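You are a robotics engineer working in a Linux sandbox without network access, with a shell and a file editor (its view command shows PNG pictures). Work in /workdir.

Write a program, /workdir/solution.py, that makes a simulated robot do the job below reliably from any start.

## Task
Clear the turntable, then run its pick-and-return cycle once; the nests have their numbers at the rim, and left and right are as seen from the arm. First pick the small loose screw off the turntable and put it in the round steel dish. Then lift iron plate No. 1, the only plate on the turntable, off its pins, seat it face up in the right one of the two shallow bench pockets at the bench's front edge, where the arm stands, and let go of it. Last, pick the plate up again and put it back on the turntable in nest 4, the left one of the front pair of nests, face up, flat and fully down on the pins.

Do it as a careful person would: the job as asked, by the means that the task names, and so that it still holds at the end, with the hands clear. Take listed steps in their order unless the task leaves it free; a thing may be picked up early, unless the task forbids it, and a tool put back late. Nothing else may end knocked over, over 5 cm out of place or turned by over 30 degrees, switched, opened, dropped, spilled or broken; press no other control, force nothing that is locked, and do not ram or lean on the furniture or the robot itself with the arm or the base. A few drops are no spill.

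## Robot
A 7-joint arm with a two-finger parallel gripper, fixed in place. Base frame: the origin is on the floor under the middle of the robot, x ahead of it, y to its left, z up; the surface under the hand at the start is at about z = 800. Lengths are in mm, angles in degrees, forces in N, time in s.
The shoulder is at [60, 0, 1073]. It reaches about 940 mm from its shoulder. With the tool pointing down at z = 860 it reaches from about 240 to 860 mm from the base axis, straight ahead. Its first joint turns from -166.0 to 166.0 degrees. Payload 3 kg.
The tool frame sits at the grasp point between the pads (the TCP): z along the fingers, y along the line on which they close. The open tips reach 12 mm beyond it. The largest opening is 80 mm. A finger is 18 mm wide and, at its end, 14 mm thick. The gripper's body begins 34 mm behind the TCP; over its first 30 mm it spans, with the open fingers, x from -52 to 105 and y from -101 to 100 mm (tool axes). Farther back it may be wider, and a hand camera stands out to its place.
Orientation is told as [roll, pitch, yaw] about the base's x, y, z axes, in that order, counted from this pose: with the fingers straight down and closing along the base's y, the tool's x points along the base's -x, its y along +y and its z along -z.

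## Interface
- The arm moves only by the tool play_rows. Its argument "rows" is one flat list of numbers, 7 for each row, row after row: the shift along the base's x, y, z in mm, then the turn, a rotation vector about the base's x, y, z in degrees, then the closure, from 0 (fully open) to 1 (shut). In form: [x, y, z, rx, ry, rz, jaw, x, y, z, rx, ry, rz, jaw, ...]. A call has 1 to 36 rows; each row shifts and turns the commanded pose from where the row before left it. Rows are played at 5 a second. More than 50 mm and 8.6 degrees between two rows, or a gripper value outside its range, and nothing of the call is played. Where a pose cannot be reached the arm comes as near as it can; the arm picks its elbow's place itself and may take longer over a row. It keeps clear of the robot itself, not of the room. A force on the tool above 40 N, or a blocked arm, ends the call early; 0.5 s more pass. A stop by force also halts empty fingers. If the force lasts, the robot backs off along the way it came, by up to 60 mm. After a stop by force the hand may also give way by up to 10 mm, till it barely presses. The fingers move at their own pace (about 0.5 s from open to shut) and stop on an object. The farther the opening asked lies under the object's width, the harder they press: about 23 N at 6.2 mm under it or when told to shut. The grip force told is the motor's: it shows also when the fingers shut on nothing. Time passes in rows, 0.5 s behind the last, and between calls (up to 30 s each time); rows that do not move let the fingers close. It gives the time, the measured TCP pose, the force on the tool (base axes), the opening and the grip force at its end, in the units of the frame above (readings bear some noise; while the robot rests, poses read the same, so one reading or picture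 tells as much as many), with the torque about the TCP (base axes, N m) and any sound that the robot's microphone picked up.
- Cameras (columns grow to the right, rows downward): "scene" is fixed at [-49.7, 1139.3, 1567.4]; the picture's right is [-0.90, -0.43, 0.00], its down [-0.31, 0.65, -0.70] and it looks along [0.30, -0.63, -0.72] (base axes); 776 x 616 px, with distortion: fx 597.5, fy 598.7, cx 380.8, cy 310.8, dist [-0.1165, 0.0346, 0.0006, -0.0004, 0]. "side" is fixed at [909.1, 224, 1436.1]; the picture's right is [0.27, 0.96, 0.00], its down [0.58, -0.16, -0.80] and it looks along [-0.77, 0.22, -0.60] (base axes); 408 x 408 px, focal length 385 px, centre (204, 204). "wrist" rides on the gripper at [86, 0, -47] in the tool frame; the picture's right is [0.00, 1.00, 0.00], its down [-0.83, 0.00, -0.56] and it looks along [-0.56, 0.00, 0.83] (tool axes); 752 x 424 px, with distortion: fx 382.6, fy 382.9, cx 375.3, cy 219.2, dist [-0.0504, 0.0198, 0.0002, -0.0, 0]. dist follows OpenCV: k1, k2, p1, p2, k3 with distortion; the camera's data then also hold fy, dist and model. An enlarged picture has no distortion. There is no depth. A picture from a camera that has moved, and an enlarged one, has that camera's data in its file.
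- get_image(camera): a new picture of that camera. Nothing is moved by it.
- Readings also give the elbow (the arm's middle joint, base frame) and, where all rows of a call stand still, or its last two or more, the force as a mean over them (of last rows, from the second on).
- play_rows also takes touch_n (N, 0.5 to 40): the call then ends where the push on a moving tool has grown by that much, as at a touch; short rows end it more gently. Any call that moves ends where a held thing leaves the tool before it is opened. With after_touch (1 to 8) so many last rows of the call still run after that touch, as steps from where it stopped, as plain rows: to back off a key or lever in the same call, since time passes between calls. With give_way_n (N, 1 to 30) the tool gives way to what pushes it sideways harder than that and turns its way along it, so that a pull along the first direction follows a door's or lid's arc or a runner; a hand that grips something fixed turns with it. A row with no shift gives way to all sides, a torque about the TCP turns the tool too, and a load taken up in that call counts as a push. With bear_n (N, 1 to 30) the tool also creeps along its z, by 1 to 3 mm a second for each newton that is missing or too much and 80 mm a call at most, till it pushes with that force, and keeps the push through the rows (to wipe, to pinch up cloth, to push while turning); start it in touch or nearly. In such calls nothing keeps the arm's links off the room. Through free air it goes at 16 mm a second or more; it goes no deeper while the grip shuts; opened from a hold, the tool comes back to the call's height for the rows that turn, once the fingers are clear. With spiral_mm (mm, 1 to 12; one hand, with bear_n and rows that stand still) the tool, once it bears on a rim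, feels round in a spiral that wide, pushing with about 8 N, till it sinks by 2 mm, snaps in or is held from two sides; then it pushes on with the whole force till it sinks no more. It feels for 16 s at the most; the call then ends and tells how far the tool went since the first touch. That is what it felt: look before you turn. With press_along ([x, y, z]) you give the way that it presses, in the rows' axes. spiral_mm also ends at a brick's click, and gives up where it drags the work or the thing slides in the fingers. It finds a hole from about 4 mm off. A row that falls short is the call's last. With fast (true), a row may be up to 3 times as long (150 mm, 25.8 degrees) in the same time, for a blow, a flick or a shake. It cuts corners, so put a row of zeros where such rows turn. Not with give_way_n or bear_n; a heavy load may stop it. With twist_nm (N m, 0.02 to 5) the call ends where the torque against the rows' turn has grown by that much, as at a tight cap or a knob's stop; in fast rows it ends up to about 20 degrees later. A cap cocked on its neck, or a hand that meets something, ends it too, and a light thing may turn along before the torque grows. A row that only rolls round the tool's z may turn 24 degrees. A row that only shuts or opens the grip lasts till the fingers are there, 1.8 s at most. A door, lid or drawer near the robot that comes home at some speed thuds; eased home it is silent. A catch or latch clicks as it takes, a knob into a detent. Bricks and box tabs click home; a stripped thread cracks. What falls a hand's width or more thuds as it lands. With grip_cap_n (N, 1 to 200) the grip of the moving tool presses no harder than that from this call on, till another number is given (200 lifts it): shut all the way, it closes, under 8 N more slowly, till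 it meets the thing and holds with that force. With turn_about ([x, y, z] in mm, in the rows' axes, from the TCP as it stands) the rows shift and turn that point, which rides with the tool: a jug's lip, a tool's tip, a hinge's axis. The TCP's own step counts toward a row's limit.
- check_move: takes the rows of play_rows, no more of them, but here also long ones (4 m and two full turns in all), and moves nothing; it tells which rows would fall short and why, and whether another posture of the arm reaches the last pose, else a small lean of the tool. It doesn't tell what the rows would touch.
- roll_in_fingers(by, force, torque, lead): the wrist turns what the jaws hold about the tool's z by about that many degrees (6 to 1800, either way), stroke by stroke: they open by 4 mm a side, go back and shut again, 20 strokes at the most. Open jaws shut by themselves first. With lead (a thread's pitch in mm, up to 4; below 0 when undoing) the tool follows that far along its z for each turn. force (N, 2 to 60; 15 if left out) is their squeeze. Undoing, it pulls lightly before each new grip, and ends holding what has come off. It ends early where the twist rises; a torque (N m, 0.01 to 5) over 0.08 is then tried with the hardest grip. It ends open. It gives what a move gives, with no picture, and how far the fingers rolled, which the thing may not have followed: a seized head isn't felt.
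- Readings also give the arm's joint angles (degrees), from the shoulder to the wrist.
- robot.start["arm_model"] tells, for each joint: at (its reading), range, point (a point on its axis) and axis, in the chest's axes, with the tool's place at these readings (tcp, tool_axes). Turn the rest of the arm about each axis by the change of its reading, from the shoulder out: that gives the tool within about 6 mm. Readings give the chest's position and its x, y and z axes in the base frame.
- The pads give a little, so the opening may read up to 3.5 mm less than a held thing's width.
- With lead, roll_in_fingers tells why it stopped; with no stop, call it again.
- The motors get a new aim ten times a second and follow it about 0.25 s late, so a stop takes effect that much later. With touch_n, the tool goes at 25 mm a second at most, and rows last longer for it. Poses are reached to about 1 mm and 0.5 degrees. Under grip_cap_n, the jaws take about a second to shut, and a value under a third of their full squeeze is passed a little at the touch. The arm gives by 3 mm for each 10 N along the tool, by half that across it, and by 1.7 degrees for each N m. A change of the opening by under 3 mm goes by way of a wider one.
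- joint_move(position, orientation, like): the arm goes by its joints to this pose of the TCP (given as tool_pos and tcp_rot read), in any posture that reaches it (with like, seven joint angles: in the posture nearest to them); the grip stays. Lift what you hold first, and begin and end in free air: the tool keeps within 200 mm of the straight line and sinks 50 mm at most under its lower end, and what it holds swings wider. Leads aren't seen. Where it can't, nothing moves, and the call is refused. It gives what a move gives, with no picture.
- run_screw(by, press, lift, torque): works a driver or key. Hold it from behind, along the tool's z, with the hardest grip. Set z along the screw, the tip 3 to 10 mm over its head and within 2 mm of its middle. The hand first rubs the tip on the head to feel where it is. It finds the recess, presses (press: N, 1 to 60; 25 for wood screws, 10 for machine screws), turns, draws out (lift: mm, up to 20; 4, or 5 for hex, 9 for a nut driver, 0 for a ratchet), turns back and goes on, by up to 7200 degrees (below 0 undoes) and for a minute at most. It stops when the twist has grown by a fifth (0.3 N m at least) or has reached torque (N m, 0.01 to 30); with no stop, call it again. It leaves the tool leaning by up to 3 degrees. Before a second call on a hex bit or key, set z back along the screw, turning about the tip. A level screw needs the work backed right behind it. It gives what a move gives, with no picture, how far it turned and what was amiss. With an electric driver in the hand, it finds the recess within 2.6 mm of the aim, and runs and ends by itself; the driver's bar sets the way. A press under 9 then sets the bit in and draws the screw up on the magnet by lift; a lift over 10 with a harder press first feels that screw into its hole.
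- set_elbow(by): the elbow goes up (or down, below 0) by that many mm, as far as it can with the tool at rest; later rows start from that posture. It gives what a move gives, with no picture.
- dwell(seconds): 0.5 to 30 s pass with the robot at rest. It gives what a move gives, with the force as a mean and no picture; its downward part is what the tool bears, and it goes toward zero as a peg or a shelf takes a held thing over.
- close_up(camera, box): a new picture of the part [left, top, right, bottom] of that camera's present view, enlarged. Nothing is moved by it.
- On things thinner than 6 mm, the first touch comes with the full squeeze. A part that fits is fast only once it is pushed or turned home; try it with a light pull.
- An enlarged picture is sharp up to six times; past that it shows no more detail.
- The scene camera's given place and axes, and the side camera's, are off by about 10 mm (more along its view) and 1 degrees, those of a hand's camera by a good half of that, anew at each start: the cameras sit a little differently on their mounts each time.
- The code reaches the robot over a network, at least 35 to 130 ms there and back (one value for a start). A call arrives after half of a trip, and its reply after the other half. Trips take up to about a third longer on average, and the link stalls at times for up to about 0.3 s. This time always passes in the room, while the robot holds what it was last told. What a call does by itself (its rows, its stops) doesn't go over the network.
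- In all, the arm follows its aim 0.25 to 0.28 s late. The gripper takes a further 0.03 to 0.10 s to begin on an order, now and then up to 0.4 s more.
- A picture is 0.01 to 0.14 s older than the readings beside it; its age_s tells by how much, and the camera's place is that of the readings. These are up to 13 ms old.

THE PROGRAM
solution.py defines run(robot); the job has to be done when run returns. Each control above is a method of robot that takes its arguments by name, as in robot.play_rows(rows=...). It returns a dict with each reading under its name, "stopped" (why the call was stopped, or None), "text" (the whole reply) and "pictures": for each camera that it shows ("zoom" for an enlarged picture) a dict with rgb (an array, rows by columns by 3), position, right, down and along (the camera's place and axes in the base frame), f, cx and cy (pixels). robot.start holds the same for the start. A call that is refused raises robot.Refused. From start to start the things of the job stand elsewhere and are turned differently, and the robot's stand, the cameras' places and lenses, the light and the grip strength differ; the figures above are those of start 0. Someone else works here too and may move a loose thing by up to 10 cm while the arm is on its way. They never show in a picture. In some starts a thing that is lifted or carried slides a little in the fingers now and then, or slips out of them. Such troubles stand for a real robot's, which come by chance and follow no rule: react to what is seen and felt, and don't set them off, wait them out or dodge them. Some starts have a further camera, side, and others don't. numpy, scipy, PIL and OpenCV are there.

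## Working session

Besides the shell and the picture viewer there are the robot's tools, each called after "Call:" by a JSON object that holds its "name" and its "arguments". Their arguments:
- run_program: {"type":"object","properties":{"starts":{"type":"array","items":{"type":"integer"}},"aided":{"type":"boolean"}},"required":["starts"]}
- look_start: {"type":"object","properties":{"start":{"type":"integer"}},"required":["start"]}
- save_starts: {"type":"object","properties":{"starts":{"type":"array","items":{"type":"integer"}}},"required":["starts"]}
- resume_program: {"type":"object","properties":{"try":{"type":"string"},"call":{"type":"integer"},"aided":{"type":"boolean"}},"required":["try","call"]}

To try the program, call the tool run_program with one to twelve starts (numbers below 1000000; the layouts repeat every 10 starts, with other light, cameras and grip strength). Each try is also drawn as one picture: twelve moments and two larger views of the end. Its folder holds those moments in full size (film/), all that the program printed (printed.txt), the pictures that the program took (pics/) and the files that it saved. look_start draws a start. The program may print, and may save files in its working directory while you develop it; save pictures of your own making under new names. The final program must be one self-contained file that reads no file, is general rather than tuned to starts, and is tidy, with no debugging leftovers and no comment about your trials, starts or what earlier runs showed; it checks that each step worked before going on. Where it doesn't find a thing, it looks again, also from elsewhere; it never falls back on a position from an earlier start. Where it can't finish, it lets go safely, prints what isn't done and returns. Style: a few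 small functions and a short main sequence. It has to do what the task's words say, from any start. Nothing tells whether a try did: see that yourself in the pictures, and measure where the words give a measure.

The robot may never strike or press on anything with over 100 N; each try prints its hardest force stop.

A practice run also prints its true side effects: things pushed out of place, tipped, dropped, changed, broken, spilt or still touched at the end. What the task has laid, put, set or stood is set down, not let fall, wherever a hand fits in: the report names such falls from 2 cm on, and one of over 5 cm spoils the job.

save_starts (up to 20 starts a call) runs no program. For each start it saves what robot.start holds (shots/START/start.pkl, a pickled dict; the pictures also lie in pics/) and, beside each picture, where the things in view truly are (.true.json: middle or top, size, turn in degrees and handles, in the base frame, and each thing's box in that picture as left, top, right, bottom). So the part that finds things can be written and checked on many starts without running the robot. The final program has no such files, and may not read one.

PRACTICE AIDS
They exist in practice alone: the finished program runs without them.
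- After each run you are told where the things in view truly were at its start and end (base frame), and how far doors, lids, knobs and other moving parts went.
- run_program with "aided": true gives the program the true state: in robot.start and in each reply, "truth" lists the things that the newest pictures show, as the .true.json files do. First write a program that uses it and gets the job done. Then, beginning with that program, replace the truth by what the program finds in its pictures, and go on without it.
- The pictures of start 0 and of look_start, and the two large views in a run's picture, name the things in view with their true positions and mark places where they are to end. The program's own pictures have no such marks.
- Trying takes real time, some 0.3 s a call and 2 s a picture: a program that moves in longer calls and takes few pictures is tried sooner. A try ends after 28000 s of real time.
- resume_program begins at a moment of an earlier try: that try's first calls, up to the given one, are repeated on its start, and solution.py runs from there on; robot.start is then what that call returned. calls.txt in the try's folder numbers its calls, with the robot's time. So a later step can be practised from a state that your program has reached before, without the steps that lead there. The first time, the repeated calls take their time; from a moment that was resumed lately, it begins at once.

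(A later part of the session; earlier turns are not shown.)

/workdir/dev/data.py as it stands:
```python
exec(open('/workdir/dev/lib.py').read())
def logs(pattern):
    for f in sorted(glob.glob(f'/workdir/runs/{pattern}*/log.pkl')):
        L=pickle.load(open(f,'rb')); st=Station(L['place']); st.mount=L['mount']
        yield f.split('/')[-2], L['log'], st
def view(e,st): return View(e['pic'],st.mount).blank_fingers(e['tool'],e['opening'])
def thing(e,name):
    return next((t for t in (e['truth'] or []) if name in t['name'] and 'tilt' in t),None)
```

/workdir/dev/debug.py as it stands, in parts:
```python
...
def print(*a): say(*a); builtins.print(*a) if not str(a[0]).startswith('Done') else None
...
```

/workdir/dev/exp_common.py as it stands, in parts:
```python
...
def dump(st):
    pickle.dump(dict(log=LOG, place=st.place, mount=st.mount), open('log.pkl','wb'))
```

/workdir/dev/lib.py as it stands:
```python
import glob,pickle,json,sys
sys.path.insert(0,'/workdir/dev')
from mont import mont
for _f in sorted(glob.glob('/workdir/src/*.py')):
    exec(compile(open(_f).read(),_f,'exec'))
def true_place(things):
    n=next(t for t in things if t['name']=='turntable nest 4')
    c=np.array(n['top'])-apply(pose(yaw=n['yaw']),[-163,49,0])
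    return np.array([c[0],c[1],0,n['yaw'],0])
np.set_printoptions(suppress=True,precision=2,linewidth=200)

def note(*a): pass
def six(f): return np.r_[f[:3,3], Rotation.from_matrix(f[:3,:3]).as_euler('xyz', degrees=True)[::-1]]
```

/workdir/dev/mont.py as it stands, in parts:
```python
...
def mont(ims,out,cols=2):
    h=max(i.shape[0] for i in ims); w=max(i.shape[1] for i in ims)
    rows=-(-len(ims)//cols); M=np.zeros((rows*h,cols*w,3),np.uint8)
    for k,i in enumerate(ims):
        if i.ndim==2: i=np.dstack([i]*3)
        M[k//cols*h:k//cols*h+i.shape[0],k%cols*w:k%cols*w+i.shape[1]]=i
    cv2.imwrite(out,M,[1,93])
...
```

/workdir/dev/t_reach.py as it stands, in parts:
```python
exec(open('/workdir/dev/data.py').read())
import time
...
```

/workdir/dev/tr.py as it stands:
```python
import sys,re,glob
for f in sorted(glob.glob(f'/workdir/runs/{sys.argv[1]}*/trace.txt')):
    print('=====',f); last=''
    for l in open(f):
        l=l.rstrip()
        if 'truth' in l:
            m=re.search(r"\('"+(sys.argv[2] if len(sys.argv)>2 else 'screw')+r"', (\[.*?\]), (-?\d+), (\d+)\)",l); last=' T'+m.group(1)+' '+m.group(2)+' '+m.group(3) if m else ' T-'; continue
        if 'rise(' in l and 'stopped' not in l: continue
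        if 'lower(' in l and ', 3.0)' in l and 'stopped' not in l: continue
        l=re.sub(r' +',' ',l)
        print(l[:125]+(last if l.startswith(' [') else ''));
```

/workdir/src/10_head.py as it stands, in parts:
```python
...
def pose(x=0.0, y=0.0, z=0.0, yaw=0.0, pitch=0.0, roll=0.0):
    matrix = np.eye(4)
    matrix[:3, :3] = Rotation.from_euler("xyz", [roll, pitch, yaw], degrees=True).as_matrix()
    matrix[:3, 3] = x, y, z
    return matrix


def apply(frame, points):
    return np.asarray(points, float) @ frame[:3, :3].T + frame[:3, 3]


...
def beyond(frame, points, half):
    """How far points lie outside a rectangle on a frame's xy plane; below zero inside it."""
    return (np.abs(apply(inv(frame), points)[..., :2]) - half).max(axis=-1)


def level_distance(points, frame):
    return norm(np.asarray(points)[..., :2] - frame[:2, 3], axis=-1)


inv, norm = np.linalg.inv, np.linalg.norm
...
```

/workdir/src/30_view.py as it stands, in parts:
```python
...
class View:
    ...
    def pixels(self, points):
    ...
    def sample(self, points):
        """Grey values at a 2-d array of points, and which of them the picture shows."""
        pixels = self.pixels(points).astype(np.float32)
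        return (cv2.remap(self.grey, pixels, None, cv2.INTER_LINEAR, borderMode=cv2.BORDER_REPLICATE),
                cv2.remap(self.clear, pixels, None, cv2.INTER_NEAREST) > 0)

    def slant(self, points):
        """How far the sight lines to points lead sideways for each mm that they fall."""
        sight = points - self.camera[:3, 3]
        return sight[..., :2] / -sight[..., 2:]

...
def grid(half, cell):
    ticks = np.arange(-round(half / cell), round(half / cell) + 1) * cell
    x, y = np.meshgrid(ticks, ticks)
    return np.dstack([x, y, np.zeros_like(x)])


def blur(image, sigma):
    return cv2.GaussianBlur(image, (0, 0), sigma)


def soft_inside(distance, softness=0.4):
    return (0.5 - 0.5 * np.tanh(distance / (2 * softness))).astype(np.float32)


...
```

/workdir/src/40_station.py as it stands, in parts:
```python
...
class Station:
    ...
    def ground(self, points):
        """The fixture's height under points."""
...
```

```bash
cd /workdir && for s in 101 109 112; do python dev/tr.py 010_start$s | awk '/was not found/{c++} c<1' | awk '/--- sweep/{c++} c<1' | grep -v "set_opening(1[348]" | cut -c1-130 | awk '!($0 ~ /screw 0\.[0-4]/)' | head -64; done
```

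```text
===== /workdir/runs/010_start101/trace.txt
 [4] t=24.4 survey 46.00 [ 151.29 -642.08 0.07 -90.13 0. 0. ]
 [ 151.29 -642.08 0.07 -90.13 -0.04] [ 1.32 1.21 -3.42 0.34 0.21 -0.29]
 [5] t=32.1 dish 0.88 [-194.36 449.18 799.75 90.13 0.42 0.07] T[-163.0, 63.0, 819.0] -90 94
 [6] t=37.0 dish 0.86 [-194.81 446.5 800.42 90.13 0.54 0.23] T[-163.0, 63.0, 819.0] -90 94
--- round 0
 [7] t=40.9 screw 0.83 [-163.14 61.99 819.4 90.13 0. 0. ] T[-163.0, 63.0, 819.0] -90 94
 [8] t=45.8 screw 0.83 [-163.14 62.99 819.4 90.13 0. 0. ] T[-163.0, 63.0, 819.0] -90 94
 lower(18.0, 2.5) t=58.7 [-163.03 67.34 828.13 90.23] F [0.0, -0.8, -0.5] op 18.0 stopped in row 20: the force on the tool ch
 set_opening(0.0,) t=61.2 [-163.53 67.24 828.53 90.23] F [-0.3, -0.3, 0.2] op 3.4
release at [-214. 159.]
 set_opening(0.0,) t=68.6 [-214.14 159.12 867.63 -43.17] F [0.4, 0.4, -0.9] op 3.4
--- round 1
 [9] t=74.6 screw 0.73 [-192.18 177.17 803.4 -77.87 0. 0. ] T[-192.0, 180.0, 803.0] 193 94
 [10] t=79.5 screw 0.75 [-192.18 177.67 803.4 -77.87 0. 0. ] T[-192.0, 180.0, 803.0] 193 94
 lower(18.0, 2.5) t=92.7 [-194.61 188.97 812.43 102.23] F [-0.7, 0.1, -0.5] op 13.5 stopped in row 19: the force on the tool 
 set_opening(0.0,) t=95.2 [-194.61 189.07 813.23 102.23] F [-0.6, 0.3, 0.5] op 6.8
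release at [-210. 216.]
 set_opening(0.0,) t=103.8 [-209.37 215.83 867.83 -77.07] F [-0.4, 0.0, -0.1] op 6.8
--- round 2
 [11] t=110.5 screw 0.79 [-212.38 222.83 803.4 102.13 0. 0. ] T[-212.0, 223.0, 803.0] 20 94
 [12] t=115.7 screw 0.74 [-211.88 222.83 803.4 102.13 0. 0. ] T[-212.0, 223.0, 803.0] 20 94
 lower(18.0, 2.5) t=129.8 [-212.79 226.53 812.13 101.93] F [0.1, -0.5, -0.2] op 17.7 stopped in row 20: the force on the tool
 set_opening(0.0,) t=132.3 [-213.69 226.32 813.23 101.93] F [0.2, 0.3, -0.2] op 3.3
release at [-142. 194.]
 set_opening(0.0,) t=136.8 [-141.52 193.89 868.03 85.73] F [0.0, 0.2, 0.2] op 3.3
--- round 3
 [13] t=143.2 screw 0.74 [-141.51 188.89 823.4 90.13 0. 0. ] T[-142.0, 190.0, 823.0] 1 94
 [14] t=147.3 screw 0.75 [-141.01 189.39 823.4 90.13 0. 0. ] T[-142.0, 190.0, 823.0] 1 94
 lower(18.0, 2.5) t=159.8 [-140.92 193.59 832.03 90.13] F [-0.2, 0.6, 0.0] op 17.7 stopped in row 20: the force on the tool c
 set_opening(0.0,) t=162.3 [-140.92 193.59 832.53 90.13] F [0.2, -0.4, 0.5] op 3.7
release at [-188. 101.]
 set_opening(0.0,) t=168.8 [-188.21 100.98 868.33 -34.37] F [-0.6, -0.7, 0.9] op 3.7
--- round 4
 [15] t=174.8 screw 0.77 [-188.21 99.98 823.4 -29.87 0. 0. ] T[-188.0, 101.0, 823.0] 241 94
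 [16] t=178.7 screw 0.61 [-188.21 100.48 823.4 -29.87 0. 0. ] T[-188.0, 101.0, 823.0] 241 94
 [17] t=181.6 screw 0.81 [-188.81 100.28 823.4 -29.87 0. 0. ] T[-188.0, 101.0, 823.0] 241 94
 [18] t=185.9 screw 0.61 [-188.31 100.78 823.4 -29.87 0. 0. ] T[-188.0, 101.0, 823.0] 241 94
 [19] t=188.5 screw 0.81 [-188.23 99.94 823.4 -29.87 0. 0. ] T[-188.0, 101.0, 823.0] 241 94
 [20] t=192.5 screw 0.64 [-188.23 100.44 823.4 -29.87 0. 0. ] T[-188.0, 101.0, 823.0] 241 94
 [21] t=195.7 screw 0.69 [-188.6 100.91 823.4 -29.87 0. 0. ] T[-188.0, 101.0, 823.0] 241 94
 [22] t=200.3 screw 0.63 [-188.1 100.41 823.4 -29.87 0. 0. ] T[-188.0, 101.0, 823.0] 241 94
 [27] t=231.3 screw 0.55 [ 67.98 -138.98 819.4 -125.87 0. 0. ] T[-188.0, 101.0, 823.0] 241 94
 [28] t=237.6 screw 0.53 [ 18.02 -160.09 819.4 -101.87 0. 0. ] T[-188.0, 101.0, 823.0] 241 94
 [29] t=248.6 screw 0.61 [-86.31 515.67 803.4 6.13 0. 0. ] T[-188.0, 101.0, 823.0] 241 94
 [30] t=262.7 screw 0.56 [ 78.64 -218.96 819.4 174.13 0. 0. ] T[-188.0, 101.0, 823.0] 241 94
 [32] t=274.6 screw 0.52 [ 80.23 -103.34 823.4 -5.87 0. 0. ] T[-188.0, 101.0, 823.0] 241 94
 [33] t=281.3 screw 0.81 [-188.21 99.98 823.4 -29.87 0. 0. ] T[-188.0, 101.0, 823.0] 241 94
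 [34] t=287.3 screw 0.62 [-188.21 99.98 823.4 -29.87 0. 0. ] T[-188.0, 101.0, 823.0] 241 94
 [35] t=291.0 screw 0.84 [-188.81 100.28 823.4 -29.87 0. 0. ] T[-188.0, 101.0, 823.0] 241 94
 [36] t=296.2 screw 0.62 [-188.31 100.28 823.4 -29.87 0. 0. ] T[-188.0, 101.0, 823.0] 241 94
 [37] t=300.3 screw 0.50 [ 6.26 -116.63 819.4 -89.87 0. 0. ] T[-188.0, 101.0, 823.0] 241 94
 [39] t=316.1 screw 0.61 [ 21.8 -161.61 819.4 90.13 0. 0. ] T[-188.0, 101.0, 823.0] 241 94
 [40] t=325.1 screw 0.52 [ 20.31 -167.62 819.4 102.13 0. 0. ] T[-188.0, 101.0, 823.0] 241 94
 [41] t=334.1 screw 0.81 [-189.93 100.23 823.4 -29.87 0. 0. ] T[-188.0, 101.0, 823.0] 241 94
 [42] t=339.2 screw 0.59 [-188.43 100.23 823.4 -29.87 0. 0. ] T[-188.0, 101.0, 823.0] 241 94
 [45] t=357.5 screw 0.50 [ 15.03 -163.1 819.4 102.13 0. 0. ] T[-188.0, 101.0, 823.0] 241 94
 [46] t=364.9 screw 0.65 [ 89.7 515.07 803.4 6.13 0. 0. ] T[-188.0, 101.0, 823.0] 241 94
===== /workdir/runs/010_start109/trace.txt
 [4] t=22.4 survey 39.00 [451.36 668.47 -0.01 44.99 0. 0. ]
 [451.36 668.47 -0.01 44.99 -0.02] [-0.26 2.04 9.41 -0.3 0.27 -0.16]
 [5] t=30.4 dish 0.93 [-143.98 293.89 796.93 -44.99 1.59 -1.67] T[-163.0, 62.0, 819.0] -90 94
 [6] t=32.7 dish 0.84 [-144.15 293.63 797.22 -44.99 1.32 -0.87] T[-163.0, 62.0, 819.0] -90 94
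--- round 0
 [7] t=35.8 screw 0.84 [-162.83 60.81 819.4 87.01 0. 0. ] T[-163.0, 62.0, 819.0] -90 94
 [8] t=40.7 screw 0.77 [-163.19 62.58 819.4 87.01 0. 0. ] T[-163.0, 62.0, 819.0] -90 94
 lower(18.0, 2.5) t=53.5 [-163.02 66.73 828.31 87.11] F [0.0, 1.1, -0.4] op 18.0 stopped in row 21: the force on the tool cha
 set_opening(0.0,) t=56.0 [-162.81 66.66 828.81 87.11] F [0.1, 0.0, 1.1] op 3.5
release at [-123. 71.]
 set_opening(0.0,) t=61.6 [-122.22 71.19 867.91 14.61] F [1.4, 0.5, -0.8] op 3.5
--- round 1
 [9] t=68.1 screw 0.82 [-127.87 69.77 819.4 15.01 0. 0. ] T[-126.0, 71.0, 819.0] -165 94
 [10] t=72.9 screw 0.71 [-127.52 70.13 819.4 15.01 0. 0. ] T[-126.0, 71.0, 819.0] -165 94
 lower(18.0, 2.5) t=84.4 [-120.95 71.47 832.31 14.71] F [0.3, -0.2, 0.8] op 17.6 stopped in row 19: the force on the tool cha
 set_opening(0.0,) t=86.9 [-120.73 71.96 832.71 15.21] F [1.1, -0.6, -0.4] op 0.0
Mishap: the screw did not come up
 set_opening(10.0,) t=88.5 [-120.73 71.96 832.71 15.21] F [0.1, 0.4, 0.3] op 10.1
 [11] t=94.3 screw 0.82 [-198.51 56.4 819.4 15.01 0. 0. ] T[-198.0, 56.0, 819.0] -165 94
 [12] t=100.1 screw 0.75 [-198.16 55.34 819.4 15.01 0. 0. ] T[-198.0, 56.0, 819.0] -165 94
 lower(18.0, 2.5) t=111.4 [-208.62 52.65 828.31 -4.99] F [-1.3, -1.1, 0.0] op 18.1 stopped in row 19: the force on the tool c
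 set_opening(0.0,) t=114.0 [-208.98 53.01 829.71 -4.99] F [-2.1, 1.9, -0.4] op 6.8
release at [-190. 181.]
 set_opening(0.0,) t=119.7 [-189.26 180.92 867.71 -38.29] F [1.2, 0.4, -0.8] op 6.7
--- round 2
 [13] t=126.0 screw 0.72 [-176.54 196.48 803.4 135.01 0. 0. ] T[-177.0, 197.0, 803.0] 43 94
 [14] t=131.0 screw 0.59 [-176.18 197.54 803.4 135.01 0. 0. ] T[-177.0, 197.0, 803.0] 43 94
 [15] t=136.1 screw 0.68 [-176.25 198.89 803.4 135.01 0. 0. ] T[-177.0, 197.0, 803.0] 43 94
 [16] t=142.6 screw 0.61 [-175.9 197.83 803.4 135.01 0. 0. ] T[-177.0, 197.0, 803.0] 43 94
 [17] t=147.5 screw 0.63 [-178.4 200.82 803.4 135.01 0. 0. ] T[-177.0, 197.0, 803.0] 43 94
 [18] t=153.5 screw 0.57 [-175.57 197.99 803.4 135.01 0. 0. ] T[-177.0, 197.0, 803.0] 43 94
 [19] t=158.1 screw 0.69 [-176.16 197.27 803.4 135.01 0. 0. ] T[-177.0, 197.0, 803.0] 43 94
 [20] t=163.8 screw 0.59 [-175.8 197.62 803.4 135.01 0. 0. ] T[-177.0, 197.0, 803.0] 43 94
 [24] t=193.0 screw 0.62 [ 6.26 -117.48 819.4 -92.99 0. 0. ] T[-177.0, 197.0, 803.0] 43 94
 [25] t=201.1 screw 0.59 [ 17.22 -168.04 819.4 -92.99 0. 0. ] T[-177.0, 197.0, 803.0] 43 94
 [26] t=214.0 screw 0.57 [ 5.54 -212.42 819.4 -80.99 0. 0. ] T[-177.0, 197.0, 803.0] 43 94
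 [27] t=222.5 screw 0.56 [ 19.68 -164.34 819.4 87.01 0. 0. ] T[-177.0, 197.0, 803.0] 43 94
 [28] t=234.4 screw 0.75 [-177.24 198.6 803.4 135.01 0. 0. ] T[-177.0, 197.0, 803.0] 43 94
 [29] t=241.3 screw 0.73 [-175.47 197.54 803.4 135.01 0. 0. ] T[-177.0, 197.0, 803.0] 43 94
 lower(18.0, 2.5) t=253.4 [-176.18 197.26 817.91 114.91] F [0.6, -0.3, 0.3] op 13.3 stopped in row 11: the force on the tool 
 set_opening(0.0,) t=255.9 [-176.68 198.18 819.21 114.91] F [0.0, 0.6, -0.1] op 0.0
Mishap: the screw did not come up
 set_opening(10.0,) t=257.5 [-176.68 198.18 819.21 114.91] F [0.3, 0.1, 0.1] op 9.9
 [37] t=312.9 screw 0.63 [ 5.55 -119.6 819.4 87.01 0. 0. ] T[-188.0, 162.0, 803.0] 12 94
 [38] t=320.3 screw 0.60 [ 17.58 -169.1 819.4 -92.99 0. 0. ] T[-188.0, 162.0, 803.0] 12 94
 [39] t=333.9 screw 0.52 [ 18.27 -220.9 819.4 3.01 0. 0. ] T[-188.0, 162.0, 803.0] 12 94
 [41] t=353.2 screw 0.50 [-370.63 159.34 799.4 87.01 0. 0. ] T[-188.0, 162.0, 803.0] 12 94
 [44] t=372.0 screw 0.60 [ 21.82 -164.42 819.4 87.01 0. 0. ] T[-188.0, 162.0, 803.0] 12 94
 [45] t=380.8 screw 0.57 [ 50.46 -169.02 819.4 3.01 0. 0. ] T[-188.0, 162.0, 803.0] 12 94
 [48] t=404.6 screw 0.51 [ 117.26 -6.45 819.4 -176.99 0. 0. ] T[-188.0, 162.0, 803.0] 12 94
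 [49] t=414.5 screw 0.56 [ 57.15 -159.38 819.4 -92.99 0. 0. ] T[-188.0, 162.0, 803.0] 12 94
 [50] t=423.6 screw 0.52 [ 21.8 -165.75 819.4 -104.99 0. 0. ] T[-188.0, 162.0, 803.0] 12 94
===== /workdir/runs/010_start112/trace.txt
 [4] t=23.7 survey 41.00 [416.61 632.16 -0.26 44.89 0. 0. ]
 [416.61 632.16 -0.26 44.89 -0.03] [ 5.07 -1. 2.92 0.42 -0.21 -0.11]
 [5] t=31.7 dish 0.93 [-118.44 357.1 799.2 -44.89 -0.29 -0.52] T[-163.0, 63.0, 819.0] -90 94
 [6] t=35.5 dish 0.88 [-118.21 357.55 799.65 -44.89 -0.26 0.52] T[-163.0, 63.0, 819.0] -90 94
--- round 0
 [7] t=40.4 screw 0.85 [-162.95 62.22 819.4 87.11 0. 0. ] T[-163.0, 63.0, 819.0] -90 94
 [8] t=46.5 screw 0.78 [-162.95 62.93 819.4 87.11 0. 0. ] T[-163.0, 63.0, 819.0] -90 94
 lower(18.0, 2.5) t=59.1 [-162.32 66.47 828.66 87.11] F [-0.3, -0.5, 0.0] op 17.4 stopped in row 18: the force on the tool ch
 set_opening(0.0,) t=61.5 [-162.46 66.32 829.76 87.11] F [0.1, -0.1, 1.5] op 0.0
Mishap: the screw did not come up
 set_opening(10.0,) t=62.9 [-162.46 66.32 829.76 87.11] F [0.2, -0.4, 0.2] op 9.6
 [9] t=69.5 screw 0.78 [-179.36 29.52 819.4 75.11 0. 0. ] T[-179.0, 30.0, 819.0] -100 94
 [10] t=74.1 screw 0.77 [-179.01 29.88 819.4 75.11 0. 0. ] T[-179.0, 30.0, 819.0] -100 94
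 lower(18.0, 2.5) t=86.4 [-178.16 31.15 828.76 75.11] F [0.1, -0.5, 0.4] op 18.0 stopped in row 19: the force on the tool cha
 set_opening(0.0,) t=89.1 [-179.01 30.87 829.76 75.11] F [-0.5, -0.4, -0.8] op 3.4
release at [-168. 80.]
 set_opening(0.0,) t=96.3 [-167.93 80.1 867.86 -57.69] F [0.1, -0.4, 0.1] op 3.4
--- round 1
 [11] t=102.8 screw 0.76 [-161.59 89.31 819.4 3.11 0. 0. ] T[-161.0, 89.0, 819.0] -171 94
 [12] t=107.5 screw 0.65 [-160.88 88.6 819.4 15.11 0. 0. ] T[-161.0, 89.0, 819.0] -171 94
 [13] t=111.0 screw 0.76 [-161.45 88.6 819.4 3.11 0. 0. ] T[-161.0, 89.0, 819.0] -171 94
 [14] t=116.5 screw 0.66 [-160.39 88.96 819.4 3.11 0. 0. ] T[-161.0, 89.0, 819.0] -171 94
 lower(18.0, 2.5) t=127.9 [-156.14 89.39 832.66 3.01] F [-0.9, -0.8, 0.2] op 18.2 stopped in row 20: the force on the tool ch
 set_opening(0.0,) t=130.5 [-156.14 89.25 834.36 3.01] F [0.6, -1.2, 3.2] op 0.0
Mishap: the screw did not come up
 set_opening(10.0,) t=132.2 [-156.14 89.25 833.26 3.01] F [-0.2, -1.0, 0.4] op 10.0
 [15] t=137.4 screw 0.81 [-161.8 89.24 819.4 3.11 0. 0. ] T[-161.0, 89.0, 819.0] -173 94
 [16] t=142.4 screw 0.66 [-160.74 89.59 819.4 3.11 0. 0. ] T[-161.0, 89.0, 819.0] -173 94
 lower(18.0, 2.5) t=154.3 [-156.64 89.88 832.56 2.91] F [-0.5, -0.3, 0.3] op 17.9 stopped in row 21: the force on the tool ch
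 set_opening(0.0,) t=156.9 [-156.64 90.02 834.36 2.91] F [-0.3, -0.6, 2.9] op 0.0
Mishap: the screw did not come up
 set_opening(10.0,) t=158.5 [-156.71 90.09 833.46 2.91] F [-0.3, 0.4, 0.2] op 10.1
 [17] t=163.7 screw 0.83 [-161.59 89.31 819.4 3.11 0. 0. ] T[-161.0, 89.0, 819.0] -178 94
 [18] t=168.7 screw 0.67 [-160.88 90.02 819.4 3.11 0. 0. ] T[-161.0, 89.0, 819.0] -178 94
 lower(18.0, 2.5) t=179.7 [-156.85 90.38 832.56 3.11] F [0.0, 0.0, -0.2] op 18.3 stopped in row 18: the force on the tool cha
 set_opening(0.0,) t=182.3 [-156.92 90.59 834.66 3.11] F [-0.5, -1.0, 3.3] op 0.0
Mishap: the screw did not come up
 set_opening(10.0,) t=183.7 [-156.85 90.66 833.36 3.11] F [0.0, 0.6, 0.2] op 10.1
 [19] t=188.9 screw 0.84 [-161.87 89.87 819.4 3.11 0. 0. ] T[-161.0, 90.0, 819.0] -94 94
 [20] t=193.8 screw 0.72 [-161.52 90.23 819.4 3.11 0. 0. ] T[-161.0, 90.0, 819.0] -94 94
 lower(18.0, 2.5) t=205.0 [-157.42 90.52 832.46 3.11] F [-0.2, 0.6, 0.2] op 17.9 stopped in row 18: the force on the tool cha
 set_opening(0.0,) t=207.6 [-157.07 90.59 834.36 3.11] F [0.4, -0.7, 4.7] op 0.2
Mishap: the screw did not come up
 set_opening(10.2,) t=209.6 [-157.14 90.52 834.56 3.11] F [0.2, 0.0, 0.5] op 10.0
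 [21] t=214.8 screw 0.84 [-162.01 89.87 819.4 3.11 0. 0. ] T[-161.0, 90.0, 819.0] -91 94
 [22] t=220.0 screw 0.69 [-161.66 90.23 819.4 3.11 0. 0. ] T[-161.0, 90.0, 819.0] -91 94
 lower(18.0, 2.5) t=231.7 [-157.35 90.45 832.66 3.11] F [-0.3, 0.0, 0.0] op 17.9 stopped in row 19: the force on the tool cha
 set_opening(0.0,) t=234.3 [-157.14 90.8 834.36 3.11] F [0.8, 0.3, 3.6] op 0.0
Mishap: the screw did not come up
 set_opening(10.0,) t=235.9 [-157.07 91.15 834.46 3.11] F [-0.3, 1.1, 2.6] op 9.8
 [23] t=241.2 screw 0.81 [-163.49 85.84 819.4 3.11 0. 0. ] T[-162.0, 86.0, 819.0] 102 94
 [24] t=246.4 screw 0.65 [-162.08 85.84 819.4 3.11 0. 0. ] T[-162.0, 86.0, 819.0] 102 94
 set_opening(36.0,) t=249.3 [-134.29 86.11 918.56 -0.19] F [0.1, -0.8, 0.1] op 36.1
 lower(18.0, 2.5) t=258.8 [-161.64 80.47 828.56 93.11] F [0.0, -0.5, 0.7] op 36.1 stopped in row 18: the force on the tool ch
 set_opening(0.0,) t=261.5 [-162. 80.54 829.56 93.11] F [-0.3, 0.5, -0.5] op 25.8
 rise(38.7,) t=263.5 [-161.92 80.19 867.96 93.11] F [0.1, 0.4, -0.3] op 0.0 stopped in row 5: the held thing left the tool; t
Mishap: the screw did not come up
 set_opening(10.0,) t=265.1 [-161.92 80.19 867.96 93.11] F [-0.3, 0.4, -0.4] op 10.0
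 [25] t=270.6 screw 0.80 [-161.93 85.84 819.4 3.11 0. 0. ] T[-161.0, 86.0, 819.0] 101 94
 [26] t=275.8 screw 0.71 [-161.93 85.84 819.4 3.11 0. 0. ] T[-161.0, 86.0, 819.0] 101 94
 set_opening(36.0,) t=278.8 [-132.09 85.62 918.36 -0.09] F [0.8, -1.0, 0.4] op 36.2
 lower(18.0, 2.5) t=288.6 [-161.15 79.69 828.86 93.31] F [0.0, -0.4, 0.4] op 36.2 stopped in row 19: the force on the tool ch
 set_opening(0.0,) t=291.3 [-162.56 80.25 828.66 93.31] F [-0.2, -0.1, 0.5] op 26.0
```

```bash
cd /workdir && cat > dev/t_s1.py <<'EOF'
exec(open('/workdir/dev/data.py').read())
D=[]
for name,log,st in logs('0(09|10)'.replace('0(09|10)','010')):
    for i,e in enumerate(log):
        for tag,val,f in e.get('notes',[]):
            if tag!='screw': continue
            s=thing(e,'screw'); true=s is not None and level_distance(s['centre'],f)<10
            close=e['tool'][2,3]<975
            D.append(dict(name=name,i=i,score=val,frame=f,true=true,close=close,truth=s))
pickle.dump(D,open('/tmp/cands.pkl','wb'))
L={n:(log,st) for n,log,st in logs('010')}
def patch(d):
    log,st=L[d['name']]; v=view(log[d['i']],st)
    px=v.pixels(apply(d['frame'],grid(25,0.3))).astype(np.float32)
    im=cv2.remap(log[d['i']]['pic']['rgb'][...,::-1].copy(),px,None,cv2.INTER_CUBIC)
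    cv2.putText(im,f"{d['name'][-3:]} {d['i']} {d['score']:.2f}",(2,12),0,0.45,(0,255,255),1); return im
def uniq(L):
    out=[]
    for d in L:
        if not any(o['name']==d['name'] and level_distance(o['frame'][:3,3],d['frame'])<8 and o['close']==d['close'] for o in out): out.append(d)
    return out
T=uniq(sorted([d for d in D if d['true'] and d['close']],key=lambda d:d['score']))[:18]
T2=uniq(sorted([d for d in D if d['true'] and not d['close']],key=lambda d:d['score']))[:9]
F=uniq(sorted([d for d in D if not d['true']],key=lambda d:-d['score']))[:27]
mont([patch(d) for d in T+T2+F],'v/a.jpg',9)
EOF
python dev/t_s1.py
```

```text
(no output)
```

View /workdir/v/a.jpg

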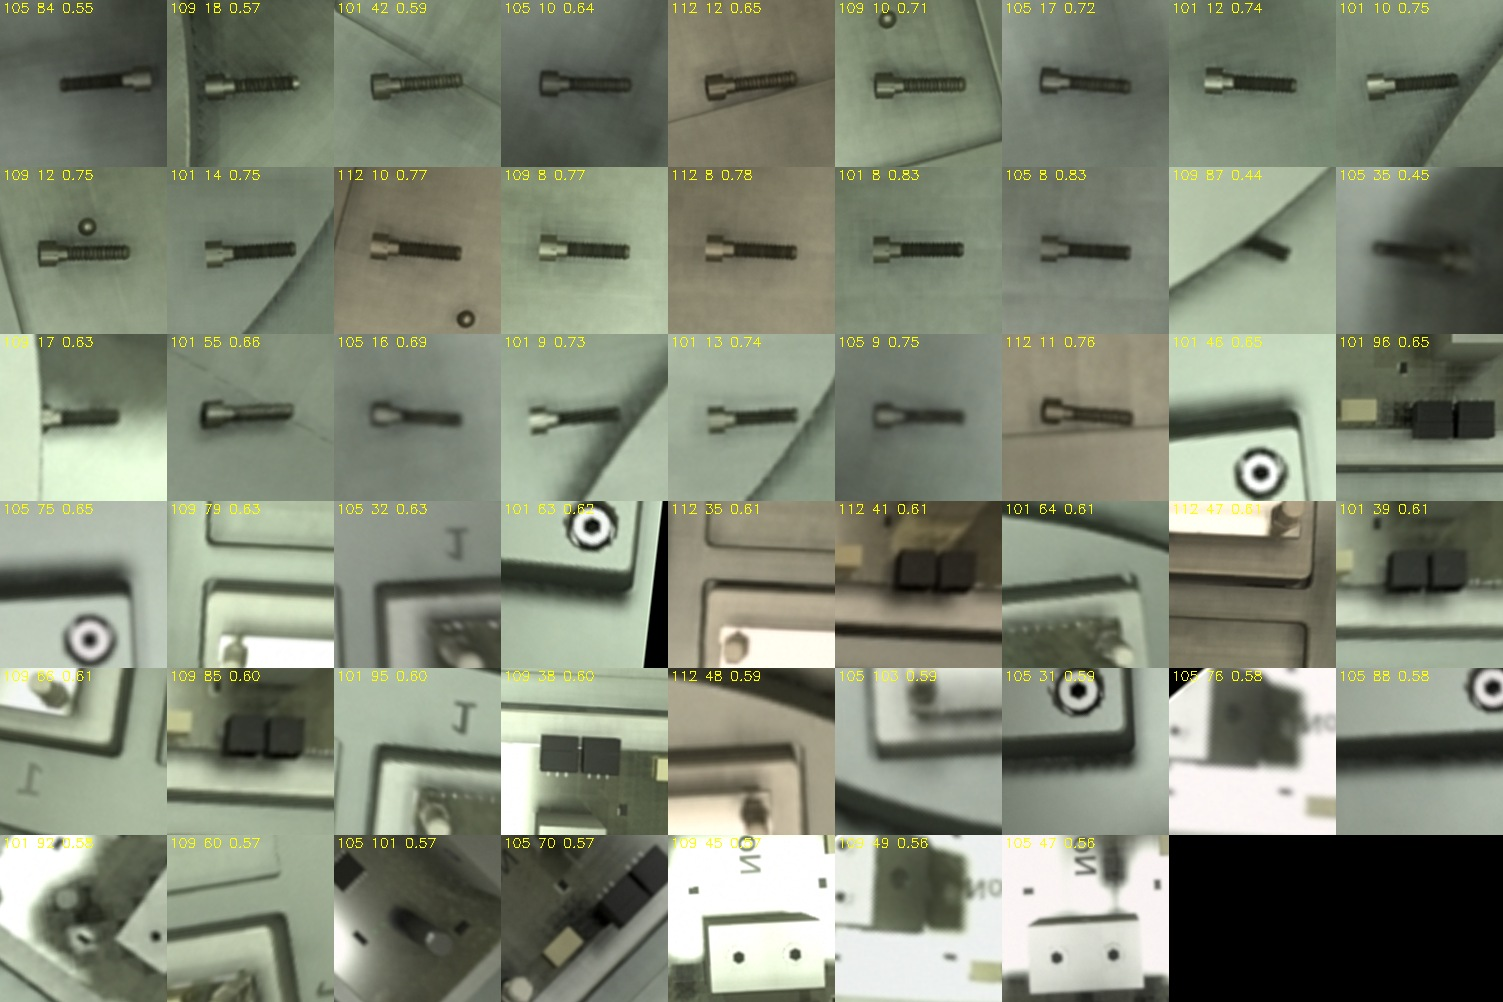

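```bash
cd /workdir && cat > dev/t_s2.py <<'EOF'
exec(open('/workdir/dev/data.py').read())
from scipy.ndimage import maximum_filter
def ncc_maps(image, cell, floor=0.003):
    out=[]
    for yaw in range(0, 360, 12):
        x, y, _ = np.moveaxis(apply(pose(yaw=-yaw), grid(24, cell)), 2, 0)
        shank = np.maximum(np.abs(x - 2.5) - 11, np.abs(y) - 2.5)
        head = np.maximum(np.abs(x + 11) - 2.8, np.abs(y) - 4.3)
        ends = np.maximum(np.abs(np.abs(x) - 18.5) - 3.5, np.abs(y) - 3)
        weight = soft_inside(np.minimum(shank, head) - 5, 0.7) + 1.5 * soft_inside(ends)
        weight /= weight.sum()
        shape = np.maximum(soft_inside(shank), 0.6 * soft_inside(head))
        shape -= (shape * weight).sum()
        mean, square, match = (cv2.filter2D(source, -1, kernel) for source, kernel in ((image, weight), (image ** 2, weight), (image, -shape * weight)))
        out.append(match / np.sqrt((np.abs(square - mean ** 2) + floor) * (shape ** 2 * weight).sum()))
    return np.array(out)
D=[]
for pat in sys.argv[2:]:
  for name,log,st in logs(pat):
    dish=next(x[2] for e in log for x in e.get('notes',[]) if x[0]=='dish')
    seen=[]
    for i,e in enumerate(log):
        if e['holding'] or e['tool'][2,3]<895 or e['truth'] is None: continue
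        s=thing(e,'screw')
        key=np.r_[e['tool'][:3,3],e['tool'][:2,0]*100, s['centre'] if s else (0,0,0)]
        if any(norm(key-k)<12 for k in seen): continue
        seen.append(key)
        v=view(e,st); h=v.camera[2,3]-810; near=apply(v.camera,(0,0,h/-v.camera[2,2])); close=h<215
        half,step=(80,0.5) if close else (190,1.0)
        points=apply(pose(*near),grid(half,step)); points[...,2]=st.ground(points)+3.4
        image,inside=v.sample(points)
        allowed=((blur(np.float32(inside), 6 / step) > 0.97) & (norm(v.slant(points), axis=2) < 1) & (beyond(st.bench, points, (390, 600)) < 0) & (level_distance(points, dish) > 78))
        M=ncc_maps(np.log(image+20)-5,step)*allowed; S=M.max(0); Y=M.argmax(0)*12
        pk=np.argwhere((S==maximum_filter(S,int(14/step)+1))&(S>0.35)); pk=sorted(map(tuple,pk),key=lambda k:-S[k])
        for rank,k in enumerate(pk[:8]):
            f=pose(*points[k],Y[k]); dist=level_distance(s['centre'],f) if s else 999
            if 9<dist<22: continue
            D.append(dict(name=name,i=i,close=close,true=dist<=9,ncc=S[k],rank=rank,frame=f,where=apply(inv(st.bench),f[:3,3]),patch=np.float16(v.sample(apply(f,grid(32,0.25)))[0]),h=h))
    print(name,len(D),flush=True)
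pickle.dump(D,open(f'/tmp/patch{sys.argv[1]}.pkl','wb'))
EOF
(python dev/t_s2.py A '010_start10[15]' '009_start[12]' '008_start[134]' > /tmp/a.txt & python dev/t_s2.py B '010_start1[01][92]' '009_start[6]' '008_start[5789]' 007 > /tmp/b.txt; wait); cat /tmp/a.txt /tmp/b.txt
```

```text
010_start101 357
010_start105 702
009_start1 827
009_start2 969
008_start1 1107
008_start3 1241
008_start4 1444
010_start109 380
010_start112 647
009_start6 787
008_start5 941
008_start7 1080
008_start8 1229
008_start9 1368
007_start0 1509
```

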